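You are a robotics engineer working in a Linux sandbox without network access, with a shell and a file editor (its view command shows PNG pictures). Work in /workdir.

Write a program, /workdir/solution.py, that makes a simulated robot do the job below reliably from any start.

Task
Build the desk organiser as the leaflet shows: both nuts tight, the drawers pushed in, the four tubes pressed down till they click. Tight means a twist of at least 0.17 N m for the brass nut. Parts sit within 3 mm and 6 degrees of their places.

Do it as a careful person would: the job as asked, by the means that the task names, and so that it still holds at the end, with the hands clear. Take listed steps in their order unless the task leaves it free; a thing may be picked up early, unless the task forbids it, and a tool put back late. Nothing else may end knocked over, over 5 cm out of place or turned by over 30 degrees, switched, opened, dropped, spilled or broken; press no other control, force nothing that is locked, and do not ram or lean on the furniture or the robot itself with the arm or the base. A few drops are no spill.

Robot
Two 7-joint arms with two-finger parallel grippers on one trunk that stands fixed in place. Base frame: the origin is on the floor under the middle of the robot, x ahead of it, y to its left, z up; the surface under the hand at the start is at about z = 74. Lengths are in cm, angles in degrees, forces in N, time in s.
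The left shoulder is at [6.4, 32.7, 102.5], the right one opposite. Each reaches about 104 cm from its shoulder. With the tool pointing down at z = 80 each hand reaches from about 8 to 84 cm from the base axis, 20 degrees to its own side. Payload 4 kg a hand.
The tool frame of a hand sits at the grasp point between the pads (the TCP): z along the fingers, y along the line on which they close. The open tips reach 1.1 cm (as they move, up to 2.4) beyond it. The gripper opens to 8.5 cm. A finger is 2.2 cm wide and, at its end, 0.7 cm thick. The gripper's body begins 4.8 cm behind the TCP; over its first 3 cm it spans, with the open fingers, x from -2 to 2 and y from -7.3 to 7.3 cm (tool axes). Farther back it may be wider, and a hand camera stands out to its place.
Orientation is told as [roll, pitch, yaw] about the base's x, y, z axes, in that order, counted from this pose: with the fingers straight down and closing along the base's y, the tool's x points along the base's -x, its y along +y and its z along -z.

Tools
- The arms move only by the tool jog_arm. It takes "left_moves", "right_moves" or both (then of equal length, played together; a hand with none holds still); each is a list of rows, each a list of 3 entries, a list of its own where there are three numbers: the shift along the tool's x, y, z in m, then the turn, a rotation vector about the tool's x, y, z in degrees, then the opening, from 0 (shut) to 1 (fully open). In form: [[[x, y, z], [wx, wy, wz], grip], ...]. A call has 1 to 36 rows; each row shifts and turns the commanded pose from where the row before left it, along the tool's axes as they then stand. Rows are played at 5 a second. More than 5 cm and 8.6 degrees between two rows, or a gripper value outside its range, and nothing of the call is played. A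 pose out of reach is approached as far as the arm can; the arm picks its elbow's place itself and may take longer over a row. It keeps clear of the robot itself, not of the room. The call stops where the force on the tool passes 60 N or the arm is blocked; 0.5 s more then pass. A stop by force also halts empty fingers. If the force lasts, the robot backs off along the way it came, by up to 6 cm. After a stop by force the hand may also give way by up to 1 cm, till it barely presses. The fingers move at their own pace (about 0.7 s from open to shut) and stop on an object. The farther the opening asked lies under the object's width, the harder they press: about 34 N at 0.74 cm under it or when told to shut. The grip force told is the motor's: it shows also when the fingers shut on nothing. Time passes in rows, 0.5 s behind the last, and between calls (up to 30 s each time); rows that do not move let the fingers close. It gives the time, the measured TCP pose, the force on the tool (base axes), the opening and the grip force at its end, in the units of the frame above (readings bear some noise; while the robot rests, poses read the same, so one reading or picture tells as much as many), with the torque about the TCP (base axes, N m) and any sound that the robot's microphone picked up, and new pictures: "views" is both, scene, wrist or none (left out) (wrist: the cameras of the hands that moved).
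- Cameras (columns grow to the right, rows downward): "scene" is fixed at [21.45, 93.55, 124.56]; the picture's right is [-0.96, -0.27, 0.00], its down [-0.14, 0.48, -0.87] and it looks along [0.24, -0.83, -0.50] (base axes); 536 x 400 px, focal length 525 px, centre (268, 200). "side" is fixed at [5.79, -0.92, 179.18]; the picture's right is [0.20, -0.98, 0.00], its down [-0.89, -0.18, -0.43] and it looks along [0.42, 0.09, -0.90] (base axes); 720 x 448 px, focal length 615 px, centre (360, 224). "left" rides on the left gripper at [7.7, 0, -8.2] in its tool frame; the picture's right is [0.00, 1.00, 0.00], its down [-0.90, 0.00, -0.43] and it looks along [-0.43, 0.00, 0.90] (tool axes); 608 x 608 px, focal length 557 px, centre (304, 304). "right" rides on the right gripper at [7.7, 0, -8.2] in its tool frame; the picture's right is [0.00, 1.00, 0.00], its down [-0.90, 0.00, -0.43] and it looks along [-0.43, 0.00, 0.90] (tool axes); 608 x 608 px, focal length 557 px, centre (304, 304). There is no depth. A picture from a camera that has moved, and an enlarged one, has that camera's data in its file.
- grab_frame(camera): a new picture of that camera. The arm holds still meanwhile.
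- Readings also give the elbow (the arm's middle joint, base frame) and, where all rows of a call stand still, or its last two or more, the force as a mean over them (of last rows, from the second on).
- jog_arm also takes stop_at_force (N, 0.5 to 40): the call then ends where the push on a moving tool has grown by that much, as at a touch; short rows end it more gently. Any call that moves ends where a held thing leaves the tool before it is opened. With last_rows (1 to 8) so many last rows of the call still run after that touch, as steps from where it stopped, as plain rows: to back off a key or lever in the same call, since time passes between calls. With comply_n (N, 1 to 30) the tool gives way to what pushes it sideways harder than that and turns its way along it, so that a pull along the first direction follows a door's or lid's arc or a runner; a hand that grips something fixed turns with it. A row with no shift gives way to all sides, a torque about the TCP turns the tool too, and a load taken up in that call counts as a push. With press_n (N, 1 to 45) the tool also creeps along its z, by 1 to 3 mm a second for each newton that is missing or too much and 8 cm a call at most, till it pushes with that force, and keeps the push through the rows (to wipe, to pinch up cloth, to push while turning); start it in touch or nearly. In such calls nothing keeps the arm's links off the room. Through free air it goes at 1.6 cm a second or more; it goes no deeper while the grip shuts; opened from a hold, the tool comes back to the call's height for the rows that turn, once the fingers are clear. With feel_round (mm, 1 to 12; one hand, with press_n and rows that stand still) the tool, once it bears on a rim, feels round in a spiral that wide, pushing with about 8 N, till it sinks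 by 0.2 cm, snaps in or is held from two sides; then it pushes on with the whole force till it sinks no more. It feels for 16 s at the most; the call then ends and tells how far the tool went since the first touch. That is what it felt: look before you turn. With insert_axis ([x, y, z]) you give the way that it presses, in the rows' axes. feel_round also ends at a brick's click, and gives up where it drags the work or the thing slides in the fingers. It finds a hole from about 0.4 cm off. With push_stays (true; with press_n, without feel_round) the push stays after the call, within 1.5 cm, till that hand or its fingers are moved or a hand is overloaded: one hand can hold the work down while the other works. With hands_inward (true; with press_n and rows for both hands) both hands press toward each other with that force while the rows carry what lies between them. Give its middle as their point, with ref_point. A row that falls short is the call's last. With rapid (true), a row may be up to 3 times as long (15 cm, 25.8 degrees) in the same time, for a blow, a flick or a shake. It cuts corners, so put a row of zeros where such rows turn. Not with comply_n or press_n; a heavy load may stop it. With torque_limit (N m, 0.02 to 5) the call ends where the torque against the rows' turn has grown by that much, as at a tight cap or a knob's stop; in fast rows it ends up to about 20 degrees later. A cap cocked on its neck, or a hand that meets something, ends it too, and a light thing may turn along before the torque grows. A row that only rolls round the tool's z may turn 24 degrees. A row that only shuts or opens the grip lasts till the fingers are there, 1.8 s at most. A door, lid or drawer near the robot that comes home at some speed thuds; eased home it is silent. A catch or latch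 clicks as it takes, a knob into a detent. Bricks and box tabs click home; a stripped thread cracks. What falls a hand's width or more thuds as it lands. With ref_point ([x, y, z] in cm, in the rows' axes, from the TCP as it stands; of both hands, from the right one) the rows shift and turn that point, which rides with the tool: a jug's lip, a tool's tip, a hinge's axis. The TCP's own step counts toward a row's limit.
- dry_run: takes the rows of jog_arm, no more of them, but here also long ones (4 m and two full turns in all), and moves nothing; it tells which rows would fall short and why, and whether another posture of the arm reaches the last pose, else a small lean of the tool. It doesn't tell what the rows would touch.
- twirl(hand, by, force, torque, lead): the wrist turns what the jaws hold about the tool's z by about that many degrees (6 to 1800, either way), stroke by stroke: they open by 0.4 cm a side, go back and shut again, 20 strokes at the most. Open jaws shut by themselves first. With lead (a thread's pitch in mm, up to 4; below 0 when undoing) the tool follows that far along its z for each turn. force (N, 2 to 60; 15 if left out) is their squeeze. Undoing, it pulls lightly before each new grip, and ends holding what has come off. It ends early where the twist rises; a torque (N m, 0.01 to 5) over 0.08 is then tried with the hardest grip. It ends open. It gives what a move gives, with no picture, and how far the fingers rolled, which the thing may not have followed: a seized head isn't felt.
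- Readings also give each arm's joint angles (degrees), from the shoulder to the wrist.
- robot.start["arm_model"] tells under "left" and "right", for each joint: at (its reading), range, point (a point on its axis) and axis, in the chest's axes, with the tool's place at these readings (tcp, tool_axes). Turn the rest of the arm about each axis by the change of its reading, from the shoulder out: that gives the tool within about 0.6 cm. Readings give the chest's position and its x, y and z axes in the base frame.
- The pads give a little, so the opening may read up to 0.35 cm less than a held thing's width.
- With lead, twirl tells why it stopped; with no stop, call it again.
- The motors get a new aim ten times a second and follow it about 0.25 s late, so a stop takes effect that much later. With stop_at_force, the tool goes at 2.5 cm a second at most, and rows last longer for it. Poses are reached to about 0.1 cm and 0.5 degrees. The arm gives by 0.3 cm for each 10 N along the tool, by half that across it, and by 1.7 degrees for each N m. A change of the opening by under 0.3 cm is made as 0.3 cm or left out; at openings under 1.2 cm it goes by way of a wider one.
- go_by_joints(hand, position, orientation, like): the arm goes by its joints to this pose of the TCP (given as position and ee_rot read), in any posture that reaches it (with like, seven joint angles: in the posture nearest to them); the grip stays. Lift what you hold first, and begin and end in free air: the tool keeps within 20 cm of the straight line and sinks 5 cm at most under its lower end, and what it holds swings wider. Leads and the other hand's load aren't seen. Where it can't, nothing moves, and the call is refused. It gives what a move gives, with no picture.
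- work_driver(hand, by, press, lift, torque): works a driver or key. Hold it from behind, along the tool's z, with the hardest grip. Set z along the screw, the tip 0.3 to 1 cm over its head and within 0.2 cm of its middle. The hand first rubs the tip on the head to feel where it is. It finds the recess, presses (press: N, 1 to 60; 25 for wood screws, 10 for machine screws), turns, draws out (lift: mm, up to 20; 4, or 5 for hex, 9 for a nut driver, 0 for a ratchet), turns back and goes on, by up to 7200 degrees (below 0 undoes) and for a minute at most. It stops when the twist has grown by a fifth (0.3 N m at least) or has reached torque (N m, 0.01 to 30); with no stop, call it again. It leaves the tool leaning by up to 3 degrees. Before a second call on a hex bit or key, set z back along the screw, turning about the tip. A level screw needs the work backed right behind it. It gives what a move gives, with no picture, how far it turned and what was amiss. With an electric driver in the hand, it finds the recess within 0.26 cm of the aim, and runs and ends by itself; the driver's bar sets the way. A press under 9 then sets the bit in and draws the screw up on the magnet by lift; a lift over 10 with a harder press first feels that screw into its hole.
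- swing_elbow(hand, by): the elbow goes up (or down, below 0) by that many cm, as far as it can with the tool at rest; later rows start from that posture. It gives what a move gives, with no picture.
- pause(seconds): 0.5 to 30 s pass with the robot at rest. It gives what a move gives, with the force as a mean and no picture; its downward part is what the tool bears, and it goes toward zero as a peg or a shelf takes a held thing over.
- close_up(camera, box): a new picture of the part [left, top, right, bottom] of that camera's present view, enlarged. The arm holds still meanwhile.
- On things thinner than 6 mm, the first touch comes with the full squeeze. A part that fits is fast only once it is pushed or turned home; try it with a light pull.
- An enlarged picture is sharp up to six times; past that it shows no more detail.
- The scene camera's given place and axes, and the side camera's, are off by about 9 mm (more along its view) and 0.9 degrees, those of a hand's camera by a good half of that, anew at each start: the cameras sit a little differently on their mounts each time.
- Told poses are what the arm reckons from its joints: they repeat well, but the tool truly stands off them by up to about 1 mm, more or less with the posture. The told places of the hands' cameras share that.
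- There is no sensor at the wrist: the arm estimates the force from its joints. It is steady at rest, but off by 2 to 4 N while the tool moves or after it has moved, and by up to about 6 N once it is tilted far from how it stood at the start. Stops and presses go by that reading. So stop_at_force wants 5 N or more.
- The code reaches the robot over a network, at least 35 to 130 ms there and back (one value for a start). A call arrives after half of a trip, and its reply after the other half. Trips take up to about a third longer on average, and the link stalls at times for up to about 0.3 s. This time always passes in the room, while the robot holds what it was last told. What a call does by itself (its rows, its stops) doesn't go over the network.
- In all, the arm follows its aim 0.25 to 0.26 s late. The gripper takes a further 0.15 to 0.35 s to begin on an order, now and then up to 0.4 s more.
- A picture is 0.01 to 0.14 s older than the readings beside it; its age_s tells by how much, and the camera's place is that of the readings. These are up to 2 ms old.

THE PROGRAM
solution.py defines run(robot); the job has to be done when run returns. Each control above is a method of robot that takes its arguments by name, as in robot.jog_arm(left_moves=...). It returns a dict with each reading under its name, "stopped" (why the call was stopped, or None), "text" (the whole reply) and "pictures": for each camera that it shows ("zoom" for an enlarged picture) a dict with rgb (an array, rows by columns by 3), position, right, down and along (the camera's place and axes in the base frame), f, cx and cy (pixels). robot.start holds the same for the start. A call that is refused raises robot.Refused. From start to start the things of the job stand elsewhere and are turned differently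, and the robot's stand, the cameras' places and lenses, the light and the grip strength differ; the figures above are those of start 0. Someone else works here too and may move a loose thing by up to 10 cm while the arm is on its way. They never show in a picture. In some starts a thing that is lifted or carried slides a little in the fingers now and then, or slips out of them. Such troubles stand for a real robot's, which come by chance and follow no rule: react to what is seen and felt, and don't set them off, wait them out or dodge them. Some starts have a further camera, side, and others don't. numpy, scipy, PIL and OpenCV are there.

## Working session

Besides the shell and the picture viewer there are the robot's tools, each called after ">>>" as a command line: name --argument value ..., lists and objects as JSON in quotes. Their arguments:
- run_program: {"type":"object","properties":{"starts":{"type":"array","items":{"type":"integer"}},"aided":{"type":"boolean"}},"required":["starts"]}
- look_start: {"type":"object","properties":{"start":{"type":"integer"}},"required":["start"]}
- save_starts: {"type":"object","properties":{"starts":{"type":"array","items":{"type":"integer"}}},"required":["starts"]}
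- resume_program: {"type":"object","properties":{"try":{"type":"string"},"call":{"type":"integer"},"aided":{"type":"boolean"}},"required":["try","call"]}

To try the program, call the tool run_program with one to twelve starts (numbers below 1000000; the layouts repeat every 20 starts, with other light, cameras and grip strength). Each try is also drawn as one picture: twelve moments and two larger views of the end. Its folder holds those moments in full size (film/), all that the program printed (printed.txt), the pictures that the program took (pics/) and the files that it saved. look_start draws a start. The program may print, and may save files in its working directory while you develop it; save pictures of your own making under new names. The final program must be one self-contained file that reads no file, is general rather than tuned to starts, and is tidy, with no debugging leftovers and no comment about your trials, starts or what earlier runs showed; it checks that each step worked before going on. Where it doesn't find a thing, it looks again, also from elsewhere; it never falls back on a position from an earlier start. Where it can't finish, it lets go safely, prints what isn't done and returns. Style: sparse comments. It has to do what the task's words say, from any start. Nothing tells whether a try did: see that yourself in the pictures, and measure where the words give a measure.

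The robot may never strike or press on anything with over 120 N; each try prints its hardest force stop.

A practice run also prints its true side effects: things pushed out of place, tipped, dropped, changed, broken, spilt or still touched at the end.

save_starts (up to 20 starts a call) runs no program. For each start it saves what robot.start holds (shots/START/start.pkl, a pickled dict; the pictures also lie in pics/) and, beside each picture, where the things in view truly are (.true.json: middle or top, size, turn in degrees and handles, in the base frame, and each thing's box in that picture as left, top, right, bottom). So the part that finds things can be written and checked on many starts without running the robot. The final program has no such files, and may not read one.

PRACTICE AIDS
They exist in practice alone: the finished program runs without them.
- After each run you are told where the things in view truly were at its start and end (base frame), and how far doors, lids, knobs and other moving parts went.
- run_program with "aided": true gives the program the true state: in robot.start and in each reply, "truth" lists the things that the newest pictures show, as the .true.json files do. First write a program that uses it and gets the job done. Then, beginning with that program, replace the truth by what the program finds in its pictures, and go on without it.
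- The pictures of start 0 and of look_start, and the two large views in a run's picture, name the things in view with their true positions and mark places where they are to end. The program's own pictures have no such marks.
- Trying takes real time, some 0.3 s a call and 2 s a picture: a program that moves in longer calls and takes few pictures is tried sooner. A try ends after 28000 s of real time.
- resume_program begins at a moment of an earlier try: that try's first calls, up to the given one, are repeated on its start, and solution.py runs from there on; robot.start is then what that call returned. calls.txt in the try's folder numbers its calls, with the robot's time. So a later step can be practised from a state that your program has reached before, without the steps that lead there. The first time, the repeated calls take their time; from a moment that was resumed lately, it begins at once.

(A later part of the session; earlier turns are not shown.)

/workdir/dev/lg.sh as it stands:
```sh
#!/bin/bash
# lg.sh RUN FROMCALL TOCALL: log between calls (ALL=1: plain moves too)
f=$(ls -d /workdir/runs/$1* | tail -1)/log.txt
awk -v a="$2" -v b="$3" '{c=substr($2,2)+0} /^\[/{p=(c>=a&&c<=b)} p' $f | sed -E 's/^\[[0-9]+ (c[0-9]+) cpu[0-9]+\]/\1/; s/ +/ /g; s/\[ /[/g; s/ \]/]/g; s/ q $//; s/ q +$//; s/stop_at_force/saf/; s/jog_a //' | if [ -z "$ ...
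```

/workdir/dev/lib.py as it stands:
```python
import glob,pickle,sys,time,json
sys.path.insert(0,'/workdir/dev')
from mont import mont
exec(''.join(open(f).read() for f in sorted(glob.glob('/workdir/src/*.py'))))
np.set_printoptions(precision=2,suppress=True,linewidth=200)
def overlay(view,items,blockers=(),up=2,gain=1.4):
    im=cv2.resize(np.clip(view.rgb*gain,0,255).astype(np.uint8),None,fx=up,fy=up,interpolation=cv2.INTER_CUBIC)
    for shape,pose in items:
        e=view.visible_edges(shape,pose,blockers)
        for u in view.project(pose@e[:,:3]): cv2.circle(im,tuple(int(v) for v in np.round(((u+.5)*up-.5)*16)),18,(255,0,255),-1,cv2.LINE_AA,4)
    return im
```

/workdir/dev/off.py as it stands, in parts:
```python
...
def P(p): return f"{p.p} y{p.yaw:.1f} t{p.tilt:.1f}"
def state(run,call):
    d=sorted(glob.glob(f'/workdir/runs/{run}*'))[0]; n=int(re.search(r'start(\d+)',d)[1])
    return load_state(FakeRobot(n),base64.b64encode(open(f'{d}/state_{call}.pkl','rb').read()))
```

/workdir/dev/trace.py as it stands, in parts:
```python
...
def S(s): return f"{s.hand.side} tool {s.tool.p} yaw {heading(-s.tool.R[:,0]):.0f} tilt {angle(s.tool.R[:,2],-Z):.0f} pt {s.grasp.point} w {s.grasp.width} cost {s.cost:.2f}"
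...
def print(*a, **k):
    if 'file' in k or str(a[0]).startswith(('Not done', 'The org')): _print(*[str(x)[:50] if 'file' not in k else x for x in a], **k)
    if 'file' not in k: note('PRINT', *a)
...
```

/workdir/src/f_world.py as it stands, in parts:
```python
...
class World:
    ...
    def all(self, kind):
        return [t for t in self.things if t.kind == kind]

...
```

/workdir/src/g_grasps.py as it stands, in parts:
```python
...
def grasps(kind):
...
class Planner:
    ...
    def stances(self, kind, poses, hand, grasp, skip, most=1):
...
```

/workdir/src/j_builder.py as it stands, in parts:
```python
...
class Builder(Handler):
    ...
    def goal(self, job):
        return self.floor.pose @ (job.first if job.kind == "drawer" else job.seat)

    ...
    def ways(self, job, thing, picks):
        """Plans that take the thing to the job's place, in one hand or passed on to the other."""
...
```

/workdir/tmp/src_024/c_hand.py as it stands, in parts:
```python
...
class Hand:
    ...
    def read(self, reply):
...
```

```bash
cd /workdir && cat src/c_hand.py; cat dev/off.py; cat dev/drop.py; cat dev/multi.py
```

```text
FULL_OPENING, REACH = 8.5, 72.6
CAMERA = Pose((7.7, 0, -8.2), turn(Y, -25.4) @ turn(Z, 90))


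def view_pose(target, distance, yaw=0.0, pitch=0.0):
    """The tool pose from which the hand's camera looks at the target."""
    R = tool_pose((0, 0, 0), yaw, pitch).R
    return Pose(target - R @ (distance * CAMERA.R[:, 2] + CAMERA.p), R)


class Hand:
    """One arm with its gripper and camera; keeps the commanded pose, since the rows are steps from it."""

    def __init__(self, robot, side):
        self.robot, self.side = robot, side
        self.sign = 1 if side == "left" else -1
        start = robot.start
        self.arm = Arm(start["arm_model"][side], Pose(start["chest position"], np.array(start["chest axes"]).T))
        self.load, self.held, self.grasp = None, None, None
        self.mount, self.white, self.clicks, self.shunned = CAMERA, None, 0, []
        self.read(start)
        self.aim, self.readings, self.opening = self.pose, 1, self.width

    def read(self, reply):
        def get(key):
            return np.array(reply[f"{self.side}_{key}"], float)

        self.clicks += bool(re.search("heard:.*(snap|click)", reply.get("text", "")))
        self.pose = Pose(get("position"), Rotation.from_euler("xyz", get("ee_rot"), degrees=True).as_matrix() @ DOWN)
        self.q, self.force = get("joint angles"), get("force")
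        self.width, self.finger_force = float(get("width")), float(get("finger_force"))
        if self.load and self.width < min(self.grasp.width, 2.0) / 2:
            self.reckon(afresh=True)
            raise Dropped(f"the {self.load.kind} slipped out of the fingers")
        return reply

    def reckon(self, afresh=False):
        """The arm comes to rest a little off its commanded pose; the running mean of the readings tells that pose."""
        self.readings = 1 if afresh else min(self.readings + 1, 4)
        self.aim = self.aim.nudged(self.aim.offset(self.pose) / self.readings)

    def look(self):
        picture = self.robot.grab_frame(camera=self.side)["pictures"][self.side]
        return View(picture, self.pose.p, self.mount, self.width, self.white)

    def call(self, control, **arguments):
        """A control that moves the hand by itself."""
        reply = self.read(getattr(self.robot, control)(hand=self.side, **arguments))
        self.reckon(afresh=True)
        return reply

    def rows(self, poses):
        grip = float(np.clip(self.opening / FULL_OPENING, 0, 1))
        steps = [a.offset(b) for a, b in zip([self.aim] + poses, poses)]
        return [[(d[:3] / 100).tolist(), d[3:].tolist(), grip] for d in steps]

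    def play(self, poses, **options):
        """Plays the poses as rows; tells whether they ran without a stop."""
        for i in range(0, len(poses), 36):
            part = poses[i:i + 36]
            reply = self.read(self.robot.jog_arm(**{self.side + "_moves": self.rows(part)}, **options))
            if reply["stopped"] or (i + 36 < len(poses) and self.pose.gap(part[-1])[0] > 2.0):
                self.reckon(afresh=True)
                return False
            self.aim = part[-1]
        return True

    def travel(self, poses):
        """Plays poses through free air and makes sure of the last."""
        poses = [self.eased(p) for p in poses]
        for _ in range(2):
            ran = self.play(poses)
            shift, twist = self.pose.gap(poses[-1])
            self.reckon(afresh=not ran or shift > 0.3 or twist > 1.2)
            if not ran or (shift < 0.35 and twist < 1.5):
                break
            poses = between(self.aim, poses[-1], step=2) + poses[-1:]
        if not ran or shift > 1.0 or twist > 3.0:
            raise Trouble(f"the {self.side} hand was stopped on its way")

    def move(self, *goals, step=3.0):
        self.travel(through([self.aim, *goals], step=step))

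    def touch(self, goal, force, step=0.2):
        """Moves toward the goal till it meets that force, and lets up where it has not got there."""
        way = unit(goal.p - self.aim.p)
        ran = self.play(between(self.aim, goal, step=step), stop_at_force=force)
        got = goal.shifted(way * ((self.pose.p - goal.p) @ way))
        if not ran:
            self.aim = got
        elif norm(got.p - goal.p) > 0.4:
            self.play(between(goal, got))

    def wiggle(self, radius, depth):
        """Circles on the spot while it bears down, so that a chamfer finds its hole."""
        middle = self.aim.up(-depth)
        ring = [Pose(middle.p + radius * turn(Z, a) @ X, turn(Z, 3 * radius * np.sin(np.radians(1.5 * a))) @ middle.R)
                for a in range(0, 720, 30)]
        self.play([middle, *ring, middle])

    def settle(self, goal, points=(0, 0, 0), way=Z):
        """In free air: steps up to the goal again till these points of the tool are in line with their places."""
        for _ in range(8):
            self.play(between(self.aim, goal.up(0.4).nudged([0, 0, 0, 0, 0, 1.2])) + [goal, goal])
            self.reckon()
            if abs(np.cross(self.pose @ points - goal @ points, way)).max() < 0.05:
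                break

    def set_opening(self, opening):
        if abs(opening - self.opening) > 0.05:
            self.opening = opening
            self.play([self.aim])

    def strain(self, tool):
        """How awkward a tool pose is for this arm; infinite where it is out of reach."""
        stretch, tilt = norm(self.arm.stretch(tool)), angle(tool.R[:, 2], -Z)
        other_shoulder = norm((tool.along(-WRIST).p - self.arm.shoulder * (1, -1, 1))[:2])
        if not 27 < stretch < REACH + 0.05 or tilt > 63 or other_shoulder < 20:
            return np.inf
        return ((tilt / 30) ** 2 + 0.45 * (1 + tool.R[0, 0]) + (max(stretch - 67, 0) / 4) ** 2
                + (max(36 - stretch, 0) / 6) ** 2 + 0.01 * max(-self.sign * tool.p[1], 0)
                + sum(5 for p in self.shunned if norm(p.p - tool.p) < 9 and p.gap(tool)[1] < 10))

    def eased(self, tool, pivot=None, limit=REACH):
        """The pose, leaned about the pivot or the TCP till the arm reaches it."""
        pivot = tool.p if pivot is None else pivot
        for _ in range(12):
            stretch = self.arm.stretch(tool)
            if norm(stretch) < limit + 0.04:
                break
            R = turn(unit(np.cross(stretch, Z)), min(1.9 * (norm(stretch) - limit), 4))
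            tool = Pose(pivot + R @ (tool.p - pivot), R @ tool.R)
        return tool

    def room_along(self, q, poses):
        return self.arm.follow(q, map(self.eased, poses))

    def reaches(self, route, later=()):
        """Asks the robot; the other arm will have left by the time of the later poses."""
        poses = [*route, *later]
        few = [self.eased(p) for p in poses[::-1][::len(poses) // 34 + 1][::-1]]
        try:
            text = self.robot.dry_run(**{self.side + "_moves": self.rows(few)})["text"]
        except self.robot.Refused:
            return True
        return "fall short" not in text or (bool(later) and "other arm" in text and self.reaches(route))

    @staticmethod
    def routes(start, goal, safe):
        lift, over = (p.at_height(max(p.p[2], safe)) for p in (start, goal))
        for laps in (0, 1, -1):
            across = between(lift, over, laps)
            if laps == 0 or len(across) <= 42:
                yield between(start, lift) + across + between(over, goal, step=2.5)

    def station(self, R):
        """A pose in free air on the arm's own side."""
        return Pose(vec(40, 26 * self.sign, 108) + 12 * R[:, 2] * (1, 1, 0), R)

    def postures_for(self, goal, then, safe):
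        """Postures at the station from which the goal and the poses after it can be reached, best first."""
        station = self.station(goal.R)
        path = through([station, goal.at_height(max(goal.p[2], safe)), goal, *then], step=7, degrees=12)
        outward = self.sign * unit(np.cross(Z, self.arm.stretch(station)))
        scored = []
        for q in self.arm.postures(station):
            swing = outward @ (self.arm.forward(q)[1][3] - self.arm.shoulder)
            room = min(self.room_along(q, path), self.arm.margin(q)) if swing > -5 else -1
            if room >= 0:
                scored.append((min(room, 30) - 0.4 * abs(swing - 12) - 0.02 * abs(q - self.q).max(), room, q))
        return [s[1:] for s in sorted(scored, key=lambda s: -s[0])]

    def can_go(self, goal, then, safe):
        later = through([goal, *then], step=7, degrees=12)
        return (any(self.room_along(self.q, route + later) >= 0 for route in self.routes(self.aim, goal, safe))
                or bool(self.postures_for(goal, then, safe)))

    def route(self, goal, then, safe):
        """A way to the goal, if need be after a change of posture, that leaves the poses after it in reach."""
        later = through([goal, *then], step=7, degrees=12)

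        def direct(need):
            for route in self.routes(self.aim, goal, safe):
                if self.room_along(self.q, route + later) >= need and self.reaches(route, later):
                    return route

        route, postures = direct(0 if self.load else 5), None
        for need in (5, 0):
            if not route and not need:
                route = direct(0)
            if not route and postures is None:
                postures = self.postures_for(goal, then, safe)
            for q in [q for room, q in postures if (room >= 5) == bool(need)][:3] if not route else ():
                if not route and self.change_posture(self.station(goal.R), q):
                    route = direct(0)
        return route

    def go(self, goal, then=(), safe=100.0):
        """Travels to the goal, no lower than safe on the way across."""
        route = self.route(goal, then, safe) or (len(then) > 2 and self.route(goal, then[:2], safe))
        if not route:
            self.shunned.append(goal)
            raise Trouble(f"the {self.side} hand does not reach {np.round(goal.p)}")
        self.travel(route + [goal])

    def change_posture(self, goal, q):
        lift = self.aim.at_height(max(self.aim.p[2], 100.0))
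        if norm(self.aim.p - self.station(lift.R).p) > 1:
            self.move(lift, self.station(lift.R))
        rpy = Rotation.from_matrix(goal.R @ DOWN).as_euler("xyz", degrees=True)
        try:
            self.call("go_by_joints", position=goal.p.tolist(), orientation=rpy.tolist(), like=q.tolist())
        except self.robot.Refused:
            return False
        return self.pose.gap(goal)[0] < 2
# offline: B=state('015_start104',174) gives a Builder on a fake robot
exec(open('/workdir/dev/rr.py').read())
import base64,re
class FakeRobot:
    class Refused(Exception): pass
    def __init__(s,n): s.start=pickle.load(open(f'/workdir/shots/{n%20}/start.pkl','rb'))
_t=open('/workdir/dev/trace.py').read()
exec(_t[_t.index('def load_state'):_t.index("wrapm(Builder, 'install'")])
exec(_t[_t.index('def S(s)'):_t.index("wrapm(Builder, 'pick'")])
def P(p): return f"{p.p} y{p.yaw:.1f} t{p.tilt:.1f}"
def state(run,call):
    d=sorted(glob.glob(f'/workdir/runs/{run}*'))[0]; n=int(re.search(r'start(\d+)',d)[1])
    return load_state(FakeRobot(n),base64.b64encode(open(f'{d}/state_{call}.pkl','rb').read()))

# ---- practice harness: lets go of a carried part on purpose, to exercise the recovery ----
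RNG = np.random.default_rng(int(time.time() * 1000) % 2**31)
DROP = {'p': globals().get('DROP_P', {}), 'armed': False, 'seen': set()}
def _arm(s, job):
    if job.name not in DROP['seen']:
        DROP['seen'].add(job.name); DROP['armed'] = RNG.random() < DROP['p'].get(job.kind, DROP['p'].get('*', 0.4))
wrapm(Builder, 'install', None, _arm)
_travel = Hand.travel
def travel(self, poses):
    if self.load and DROP['armed'] and len(poses) > 5:
        DROP['armed'] = False
        poses = [self.eased(p) for p in poses]
        k = int(RNG.integers(2, min(len(poses), 32) + 1)); part = (poses + poses[-1:] * 4)[:k + 4]
        rows = self.rows(part); wide = min((self.grasp.width + 1.0) / FULL_OPENING, 1)
        for r in rows[k - 1:]: r[2] = wide
        load, self.load = self.load, None
        self.read(self.robot.jog_arm(**{self.side + '_moves': rows})); self.aim = part[-1]
        note(' HARNESS drop', load.kind, k, 'of', len(poses), self.pose.p)
        self.load = load; self.opening = 1; self.set_opening(0)
        return
    return _travel(self, poses)
Hand.travel = travel
# multi.py RUN:STATECALL[:ATCALL] ...: solution.py that resumes any of these and does the current step only (ALL=1: the rest)
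import sys,glob,base64,re,subprocess,os
out='BLOBS = [\n'
for a in sys.argv[1:]:
    run,call,*at=a.split(':'); at=at[0] if at else call; d=sorted(glob.glob(f'/workdir/runs/{run}*'))[0]
    ts=[int(m[1]) for l in open(d+'/log.txt') if (m:=re.match(r'\[(\d+) c(\d+) ',l)) and int(m[2])<=int(at)]
    out+=f"({ts[-1]},{at},'{base64.b64encode(open(f'{d}/state_{call}.pkl','rb').read()).decode()}'),\n"
out+=''']
def DEV(robot):
    _, NOW['calls'], blob = min(BLOBS, key=lambda b: abs(b[0] - robot.start['t']))
    b = load_state(robot, blob)
    for h in b.hands: h.aim, h.opening = h.pose, h.width
    for t in b.world.things: t.sure = bool(t.seat) or t.pose.tilt < 10
    try: %s
    except Trouble as e: print(e)
    b.leave(); print('Not done: ' + ', '.join(j.name for j in b.jobs if not j.done))
''' % ('b.assemble()' if os.environ.get('ALL') else 'b.take(next(s for s in b.steps if not all(j.done for j in s)))')
open('/workdir/tmp/_res.py','w').write(out); subprocess.run(['/workdir/dev/make.sh','tmp/_res.py']+os.environ.get('X','').split())
```

```bash
cd /workdir && ls runs/032_start1004/state_* | tr '\n' ' '; cat > tmp/a1.py <<'E'
exec(open('dev/off.py').read())
import time
B=state('032_start1004',1224)
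job=next(j for j in B.jobs if j.name=='outer cheek')
th=[t for t in B.world.all('cheek') if not t.seat][0]
print(P(th.pose), P(B.floor.pose), B.spare)
goals=[B.goal(job)]
picks=B.planner.picks(th)
print(len(picks)); 
for p in sorted(picks,key=lambda s:s.cost)[:6]: print(S(p), p.reachable)
places=[s for hand in B.hands for grasp in grasps(job.kind) if grasp.fine for s in B.planner.stances(job.kind, goals, hand, grasp, [th], 2)]
print('places',len(places))
for p in sorted(places,key=lambda s:s.cost)[:12]: print(S(p))
print(len(list(B.ways(job,th,picks))))
d=[j for j in B.jobs if j.name=='divider'][0].thing
B.world.things.remove(d)
places=[s for hand in B.hands for grasp in grasps(job.kind) if grasp.fine for s in B.planner.stances(job.kind, goals, hand, grasp, [th], 2)]
print('places',len(places), len(list(B.ways(job,th,picks))))
E
python tmp/a1.py; sed -n 150,244p src/d_parts.py
```

```text
runs/032_start1004/state_1056.pkl runs/032_start1004/state_120.pkl runs/032_start1004/state_1224.pkl runs/032_start1004/state_1383.pkl runs/032_start1004/state_199.pkl runs/032_start1004/state_280.pkl runs/032_start1004/state_346.pkl runs/032_start1004/state_423.pkl runs/032_start1004/state_533.pkl runs/032_start1004/state_574.pkl runs/032_start1004/state_62.pkl runs/032_start1004/state_624.pkl runs/032_start1004/state_645.pkl runs/032_start1004/state_730.pkl runs/032_start1004/state_815.pkl runs/032_start1004/state_872.pkl runs/032_start1004/state_893.pkl runs/032_start1004/state_927.pkl [51.46 25.93 75.24] y0.4 t0.1 [56.22 12.33 74.  ] y-3.3 t0.0 [39.91 11.02 74.  ]
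22
left tool [49.87 25.92 79.83] yaw 0 tilt 20 pt [1. 0. 3.] w 0.6 cost 3.45 True
right tool [49.87 25.92 79.83] yaw 0 tilt 20 pt [1. 0. 3.] w 0.6 cost 3.75 True
right tool [50.32 25.93 78.69] yaw 0 tilt 42 pt [0.  0.  2.2] w 0.6 cost 4.12 True
right tool [50.32 25.93 78.69] yaw 0 tilt 42 pt [0.  0.  2.2] w 0.6 cost 4.12 True
right tool [49.48 25.92 79.62] yaw 0 tilt 35 pt [1. 0. 3.] w 0.6 cost 4.24 True
left tool [49.87 25.92 79.83] yaw -180 tilt 20 pt [1. 0. 3.] w 0.6 cost 4.59 True
places 0
0
places 112 8
def room_between(a, pose_a, b, pose_b, horizon=1.5):
    """About how far apart two shapes are, up to the horizon."""
    d = pose_a.inv @ pose_b
    if norm(d @ b.middle - np.clip(d @ b.middle, a.low, a.high)) > b.radius + horizon:
        return horizon
    return min(a.distance(d @ b.hull, horizon), b.distance(d.inv @ a.hull, horizon))


def clearance(prisms, points):
    return np.min([p.distance(points) for p in prisms], axis=0) if prisms else np.full(len(points), 99.0)


def slot(x, y, length):
    return oblong(x - length / 2 - 0.02, x + length / 2 + 0.02, y - 0.32, y + 0.32)


def tab(x, length, root, way):
    shank, tip = sorted((root, root + 0.66 * way)), sorted((root + 0.66 * way, root + 0.8 * way))
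    return [box(x - length / 2, x + length / 2, -0.3, 0.3, *shank),
            box(x - length / 2 + 0.14, x + length / 2 - 0.14, -0.16, 0.16, *tip)]


def tube(length, paint):
    return Shape([Prism(circle(1.5), 0, length, paint), Prism(circle(1.0), -0.66, 0, paint),
                  Prism(circle(0.86), -0.8, -0.66, paint)], [(circle(1.32), length, 1)])


# Frames: x to the back, y to the left, z up from the face that the part rests on when built in.
BOARD_TOP, FLOOR_TOP, WALL_HEIGHT, DECK_THICKNESS, ROD_TOP = 1.3, 1.3, 4.2, 0.9, 7.3
DECK_TOP = FLOOR_TOP + WALL_HEIGHT + DECK_THICKNESS
WALL_SLOTS = [slot(x, y, 2.0) for x in (-2.8, 2.8) for y in (-10, 0, 10)]
KNOB = vec(-5.79, 0, 2.18)
RODS = [(2.0, 11.9), (2.0, -11.9)]
TUBE_HOLES = {"green": (-2.7, 3.0), "yellow": (-2.7, 7.7), "blue": (2.7, 3.0), "pink": (2.7, 7.7)}
TUBE_LENGTHS = {"green": 6.0, "yellow": 6.0, "blue": 9.0, "pink": 9.0}
SHAPES = {
    "floor": Shape([Prism(rounded(-7.2, 5.5, -13.5, 13.5, 0.6), 0.15, FLOOR_TOP),
                    box(4.05, 4.85, 0.8, 9.2, FLOOR_TOP, 2.5), box(4.05, 4.85, -9.2, -0.8, FLOOR_TOP, 2.5)]
                   + [Prism(circle(0.25, *rod, n=8), FLOOR_TOP, ROD_TOP, "steel", sharp=False) for rod in RODS],
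                   [(s, FLOOR_TOP, 1) for s in WALL_SLOTS], spacing=0.4, grain=1.2),
    "deck": Shape([Prism(rounded(-5.5, 5.5, -13.5, 13.5, 0.6), 0, DECK_THICKNESS),
                   plate(mirrored([(1.58, 0.9), (2.95, 5.9), (2.95, 6.15), (2.42, 7.45), (2.15, 7.78), (1.75, 7.9)]))],
                  [(s, DECK_THICKNESS, 1) for s in WALL_SLOTS + [slot(0, -2.8, 2.4), slot(0, -5.6, 2.4), slot(0, -8.2, 5.0)]
                   + [circle(1.025, *h) for h in TUBE_HOLES.values()] + [circle(0.32, *r) for r in RODS]],
                  spacing=0.4, grain=1.2),
    "wall": Shape([box(-5, 5, -0.3, 0.3, 0, WALL_HEIGHT)]
                  + [p for x in (-2.8, 2.8) for p in tab(x, 2.0, 0, -1) + tab(x, 2.0, WALL_HEIGHT, 1)], spacing=0.2),
    "cheek": Shape([plate(mirrored([(2.2, 0), (2.0, 2.68)]))] + tab(0, 2.4, 0, -1)
                   + [plate(vec((2.0, 2.68), (1.7, 4.4), (0.9, 4.4), (0.45, 3.6), (0.45, 2.68)) * (s, 1)) for s in (1, -1)],
                   spacing=0.12, grain=0.45),
    "divider": Shape([plate(mirrored([(4.8, 0), (4.8, 5.5), (4.73, 6.02), (4.45, 6.6), (3.98, 7.08), (3.4, 7.4), (2.8, 7.5)]),
                            "teal")] + tab(0, 5.0, 0, -1), spacing=0.2),
    "reel": Shape([Prism(circle(2.4, n=48), -0.95, 0.95, "tape", ALONG_Y), Prism(circle(1.44), -0.96, 0.96, "red", ALONG_Y),
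                   Prism(circle(0.4, n=16), -1.95, 1.95, "red", ALONG_Y)], spacing=0.2, grain=0.45),
    "nut": Shape([Prism(circle(1.24), 0.5, 1.31, "brass"), Prism(circle(1.16), 1.31, 1.4, "brass"),
                  Prism(circle(0.9), 0.38, 0.5, "brass", sharp=False), Prism(circle(0.63, n=24), 0, 0.38, "brass")],
                 [(circle(0.27), 1.4, 1), (circle(0.37), 0, -1)], spacing=0.15, grain=0.35),
    "drawer": Shape([box(-4.47, 4.47, -4.53, 4.53, 0.03, 0.42), box(-4.47, -4.08, -4.53, 4.53, 0.42, 3.9),
                     box(4.08, 4.47, -4.53, 4.53, 0.42, 3.9), box(-4.08, 4.08, -4.53, -4.14, 0.42, 3.9),
                     box(-4.08, 4.08, 4.14, 4.53, 0.42, 3.9), box(-4.51, -4.47, -4.53, 4.53, 0.03, 3.9, "teal"),
                     Prism(circle(0.69, 0, KNOB[2], 24), KNOB[0], -4.51, "brass", ALONG_X)], grain=0.7, creases=True),
    "board": Shape([box(-15, 15, -11.65, 11.65, 0, BOARD_TOP, "board")], spacing=0.7, grain=1.8),
    "leaflet": Shape([Prism(vec((-0.6, 0), (16, 0), (16, 40), (10, 40)), -23, 23, axes=ALONG_Y, sharp=False)], grain=5),
    **{colour: tube(length, colour) for colour, length in TUBE_LENGTHS.items()},
}


def tip_reach(opening):
    return float(np.interp(opening, (0, 2, 4, 6, 8.5), (2.4, 2.36, 2.2, 1.85, 1.1)))


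@functools.lru_cache(maxsize=None)
def _gripper(opening):
    h, tip = opening / 2, tip_reach(opening)
    knuckle = (6.4 + 0.6 * min(opening / 4, 1), -7.4 - opening / 8.5)
    prisms = [box(-2, 2, -2.4, 2.4, -7, -4.7, sharp=False), Prism(circle(4.3, n=12), -14.5, -7, sharp=False),
              Prism(circle(4.8, n=12), -36, -14.5, sharp=False), box(-5.8, -3, -2, 2, -14, -7.2, sharp=False),
              Prism(vec((3, -10.5), (6.2, -7.2), (9.8, -8.9), (8.3, -12.2), (3, -13.5)), -2.3, 2.3, axes=ALONG_Y, sharp=False)]
    for side in (1, -1):
        for half_width, outline in (
                (1.1, [(h, tip), (h + 0.7, tip), (h + 0.7, tip - 3.75), (h, tip - 3.75)]),
                (0.75, [(h + 0.7, tip - 0.6), (h + 1.15, tip - 0.6), (h + 1.35, tip - 1.2), (h + 1.35, tip - 3.75),
                        (h + 0.7, tip - 3.75)]),
                (1.45, [(h + 0.1, tip - 3.75), (h + 1.35, tip - 3.75), (h + 2.85, tip - 4.3), knuckle, (knuckle[0], -9.5),
                        (2.4, -9.5), (min(h, 2.4), -6)]),
                (2.0, [(h + 0.1, tip - 4.2), (h + 1.4, tip - 4.2), (2.4, -9), (0.6, -9)])):
            prisms.append(Prism(np.array(outline) * (side, 1), -half_width, half_width, axes=ALONG_X, sharp=False))
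    shape = Shape(prisms, grain=0.5)
    cells = np.where(shape.hull[:, 2:] > -3, 0.35, np.where(shape.hull[:, 2:] > -14, 1.0, 2.2))
    shape.hull = shape.hull[np.unique(np.c_[np.round(shape.hull / cells), cells], axis=0, return_index=True)[1]]
    return shape


def gripper(opening):
    return _gripper(round(float(opening) * 5) / 5)
```

```bash
cd /workdir && W=210 dev/lg.sh 032_start1004 893 945 | head -60; cat dev/rr.py | head -70
```

```text
c893 FIT 190 base organiser [166] [56.14 12.35 73.99] y-3.5 t0.1 q0.93 s0.93 c0.94 n627 d[-0.01 0.04 0.01 -0.05 0.01 -0.03]
c893 FIT 191 fit cheek [166] [56. 9.58 80.34] y-3.2 t0.0 q0.94 s0.96 c0.95 n178 d[0.03 0.02 -0.06 0.04 -0.05 0.34]
c893 off inner cheek [0.03 0.02 -0.06] [0.04 -0.05 0.34]
c893 === JOB outer cheek
c893 PICK cheek left tool [46.27 47.99 79.1] yaw 1 tilt 0 pt [0. 0. 2.2] w 0.6 cost 0.00
c896 FIT 192 refit cheek [167] [46.27 48.03 75.28] y1.0 t0.0 q0.96 s0.99 c0.94 n180 d[0.02 0.03 0.07 -0.17 -0.26 -0.15]
c898 FIT 193 refit cheek [167, 168] [46.27 48.03 75.28] y1.1 t0.0 q0.96 s0.97 c0.94 n348 d[-0. -0. -0. -0.02 -0. 0.07]
c900 ! l 6 {'saf': 8} [46.27 47.98 79.2] [-0.2 -0.1 1.2] F [1.4 0.9 0.4] w 1.6 0.0
c902 PLACE left tool [55.81 6.77 84.29] yaw -3 tilt 0 pt [0. 0. 2.2] w 0.6 cost 1.33
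c904 ! l 10 [51.96 23.33 96.2] [0.1 0. -1.7] F [1.3 2.2 -0.3] w 1.6 0.1 q [-24 41 -64 87 38 76 138] ['heard: thud']
c904 HARNESS drop cheek 6 of 19 [51.96 23.33 96.2]
c905 PRINT outer cheek: the cheek slipped out of the fingers
c906 ! pause l 0 {'seconds': 0.5} [51.96 23.21 96.21] [0.1 0. -1.7] F [1.1 2.8 -0.3] w 0.0 23.6 q [-24 41 -64 87 38 76 137] 
c907 ! pause r 0 {'seconds': 0.5} [26.13 -56.05 106.06] [0. -0.3 61.5] F [0.9 -1.2 -0.8] w 8.52 0.1 q [-36 0 13 104 0 76 -69] 
c916 FIT 194 find cheek [169, 170] [55.91 29.8 75.29] y-0.2 t2.8 q0.70 s0.82 c0.77 n408 
c927 FIT 195 find cheek [171, 172, 173] [57.67 30.95 75.08] y0.0 t9.3 q0.69 s0.80 c0.79 n229 
c927 FIT 196 fit divider [171, 172, 173] [58. 32.6 75.46] y1.2 t20.5 q0.88 s0.89 c0.98 n615 d[-0.02 -0.01 -0.02 0.1 0.26 0.13]
c927 DRAG lift False [58. 31. 75.] 9
c927 PRINT outer cheek: no way to hold the outer cheek was found
c927 === JOB divider
c927 PICK divider left tool [61.49 30.19 82.07] yaw 8 tilt 29 pt [2.8 0. 5.4] w 0.6 cost 2.99
c928 PRINT divider: the left hand does not reach [64. 28. 88.]
c929 ! pause l 0 {'seconds': 0.5} [52.97 25.52 96.] [0. -0.2 55.1] F [-0.4 2.3 -0.9] w 2.4 0.0 q [-22 36 -52 87 30 72 90] 
c930 ! pause r 0 {'seconds': 0.5} [26.13 -56.05 106.06] [0. -0.3 61.5] F [1.1 -0.2 0.7] w 8.52 0.1 q [-36 0 13 104 0 76 -69] 
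c931 PICK divider left tool [56.94 30.25 81.69] yaw -16 tilt 46 pt [0. 0. 5.4] w 0.6 cost 5.45
c934 FIT 197 refit divider [174] [58.19 32.74 75.33] y-178.7 t20.7 q0.94 s0.97 c0.94 n147 d[-0.19 -0.08 -0.17 -0.19 -0.16 0.05]
c936 FIT 198 refit divider [174, 175] [58.21 32.71 75.41] y-179.1 t20.7 q0.98 s0.99 c0.94 n238 d[-0.03 -0. 0.08 -0.02 1.29 0.09]
c938 ! l 6 {'saf': 8} [57.04 30.34 81.56] [27.1 -39.6 -16.9] F [0.3 1.5 -0.2] w 2.4 0.1
c940 PLACE left tool [54.52 4.24 87.05] yaw -3 tilt 42 pt [0. 0. 5.4] w 0.6 cost 2.07
c942 HARNESS drop divider 10 of 15 [54.4 3.63 91.06]
c943 PRINT divider: the divider slipped out of the fingers
c944 ! pause l 0 {'seconds': 0.5} [54.47 3.78 91.11] [-0.9 -42.7 -3.2] F [-1.1 1.7 19.4] w 0.0 18.6 q [15 37 -44 114 96 50 60] 
c945 ! pause r 0 {'seconds': 0.5} [26.08 -56.05 106.07] [0. -0.3 61.5] F [0.1 -0.8 -0.1] w 8.52 0.0 q [-36 0 13 104 0 76 -69] 
# load a run: R=load('runs/006_start0'); R.view(n)
exec(open('/workdir/dev/lib.py').read())
from PIL import Image
class Run:
    def __init__(s,d):
        if not d.startswith('runs'): d=sorted(glob.glob(f'/workdir/runs/{d}*'))[0]
        s.d=d; s.t=pickle.load(open(d+'/trace.pkl','rb'))
    def view(s,n):
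        v=s.t['views'][n]; p,R,white=s.t['mounts'][v['side']]
        tool=Pose(*v['tool']); ax=tool.R@CAMERA.R
        rgb=np.array(Image.open(f'{s.d}/v{n:03d}.png').convert('RGB'))
        w=View(dict(rgb=rgb,right=ax[:,0],down=ax[:,1],along=ax[:,2],f=v['f'],cx=304,cy=304),tool.p,Pose(p,R),v['width'],white); w.n=n; w.side=v['side']
        return w
    def fit(s,i,k=-1,up=2,crop=True):
        f=s.t['fits'][i]; v=s.view(f['views'][k]); v.camera=Pose(*f['cams'][k]); pose=Pose(*f['pose'])
        shape=SHAPES.get(f['kind'])
        if shape is None:
            ms=[(k,SHAPES[k],Pose(p,R)) for k,p,R in f['members']]; pl=("floor", "wall", "deck", "cheek", "divider")
            shape=Assembly([m[1:] for m in ms if m[0] in pl],[m[1:] for m in ms if m[0] not in pl]); shape.corners=shape.edges[:,:3]
        im=overlay(v,[(shape,pose)],[(SHAPES.get(k) or gripper(k),Pose(p,R),m) for k,p,R,m in f['blockers']],up)
        if crop:
            u=v.project(pose@shape.corners)*up; a=np.clip(u.min(0)-30,0,608*up).astype(int); b=np.clip(u.max(0)+30,0,608*up).astype(int)
            if (b-a).min()>10: im=im[a[1]:b[1],a[0]:b[0]]
        return (f"{i} {f['tag']} {f['kind']} q{f['q']:.2f}",im)
```

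```bash
cd /workdir && W=190 dev/lg.sh 032_start1007 255 420 | grep -v ' ! ' | head -50; ls runs/032_start1007/state_*
```

```text
c258 PLACE right tool [60.85 -2.48 86.79] yaw 0 tilt 0 pt [0. 0. 5.6] w 0.6 cost 0.00
c260 HARNESS drop deck 8 of 9 [64.81 -2.49 92.92]
c261 PRINT deck: the deck slipped out of the fingers
c271 FIT 55 find deck [49, 50] [73.39 1.76 79.42] y15.1 t55.8 q0.65 s0.67 c0.88 n473 
c273 go_by r 0 [40.02 -26.02 108.01] [0. -0.1 49.6] F [1.3 -1.6 -1.] w 8.53 0.0 q [-10 6 -24 94 2 80 -145] 
c281 go_by l 0 [42.36 25.14 108.] [7.1 -10.1 -55.6] F [1.3 0. -0.2] w 8.53 0.1 q [8 0 -2 102 -2 66 -134] 
c286 go_by l 0 [43.08 24.22 108.05] [-17. -1. 55.1] F [2.2 -1. -0.3] w 8.53 0.0 q [31 -2 23 105 -7 62 119] 
c289 FIT 56 find deck [51, 52, 53] [71.82 -0.43 78.94] y0.6 t72.4 q0.56 s0.56 c0.91 n889 
c299 FIT 57 find deck [54, 55] [59.39 -2.51 74.14] y-0.2 t5.5 q0.69 s0.70 c0.97 n305 
c310 find deck nothing
c314 go_by l 0 [36.97 25.45 108.02] [0.1 15.1 10.] F [0.5 -0.5 0.1] w 8.53 0.0 q [-6 13 -18 88 -2 93 157] 
c321 FIT 58 find deck [59, 60] [69.41 44.27 79.62] y42.7 t50.6 q0.55 s0.70 c0.75 n69 
c330 find deck nothing
c334 go_by r 0 [36.93 -25.47 108.01] [0. 14.9 -9.9] F [2.5 1.3 0.8] w 8.53 0.0 q [-36 23 -65 88 11 94 140] 
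c341 find deck nothing
c349 find deck nothing
c353 go_by l 0 [39.41 24.6 108.09] [-6.3 4.1 8.8] F [0.9 -0.7 0.4] w 8.53 0.0 q [-44 14 -65 93 6 82 150] 
c360 find deck nothing
c368 FIT 59 find deck [70, 71] [49.22 -30.14 71.25] y172.0 t14.0 q0.46 s0.51 c0.83 n110 
c379 find deck nothing
c379 PICK deck right tool [70.35 -0.51 85.06] yaw -89 tilt 18 pt [-4.6 0. 0.45] w 0.9 cost 1.22
c383 FIT 60 refit deck [75] [71.94 -0.56 78.48] y3.5 t72.1 q0.64 s0.75 c0.78 n177 d[0.48 -0.13 -0.02 -0.04 -0.35 0.87]
c383 find deck nothing
c385 FIT 61 refit deck [75, 76] [72. -0.56 78.41] y2.5 t71.8 q0.59 s0.70 c0.76 n328 d[0.08 0. 0.03 -0. -0.25 -0.3]
c385 FIT 62 refit deck [76] [71.91 -0.53 78.43] y1.8 t72.7 q0.59 s0.70 c0.79 n152 d[0.03 0.03 -0.05 -0.03 0.6 -0.52]
c385 find deck nothing
c387 PRINT deck: the fingers met something on their way to the deck
c396 go_by r 0 [41.88 -26.45 108.01] [-8.3 -4.7 49.4] F [0.8 0.4 -0.9] w 8.53 0.0 q [28 1 14 100 4 70 -145] 
c399 FIT 63 find deck [77, 78] [73.01 0.16 79.79] y179.8 t62.4 q0.55 s0.64 c0.78 n595 
c407 go_by l 0 [42.34 25.11 108.02] [6.8 -10. -55.8] F [1.9 0.2 -0.1] w 8.53 0.0 q [-5 0 -16 101 -2 67 -134] 
c412 go_by l 0 [43.19 24.04 108.03] [-18.1 -0.7 55.3] F [0.5 -0.2 -0.6] w 8.53 0.1 q [35 -3 27 106 -7 61 119] 
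c415 find deck nothing
runs/032_start1007/state_141.pkl
runs/032_start1007/state_199.pkl
runs/032_start1007/state_246.pkl
runs/032_start1007/state_61.pkl
```

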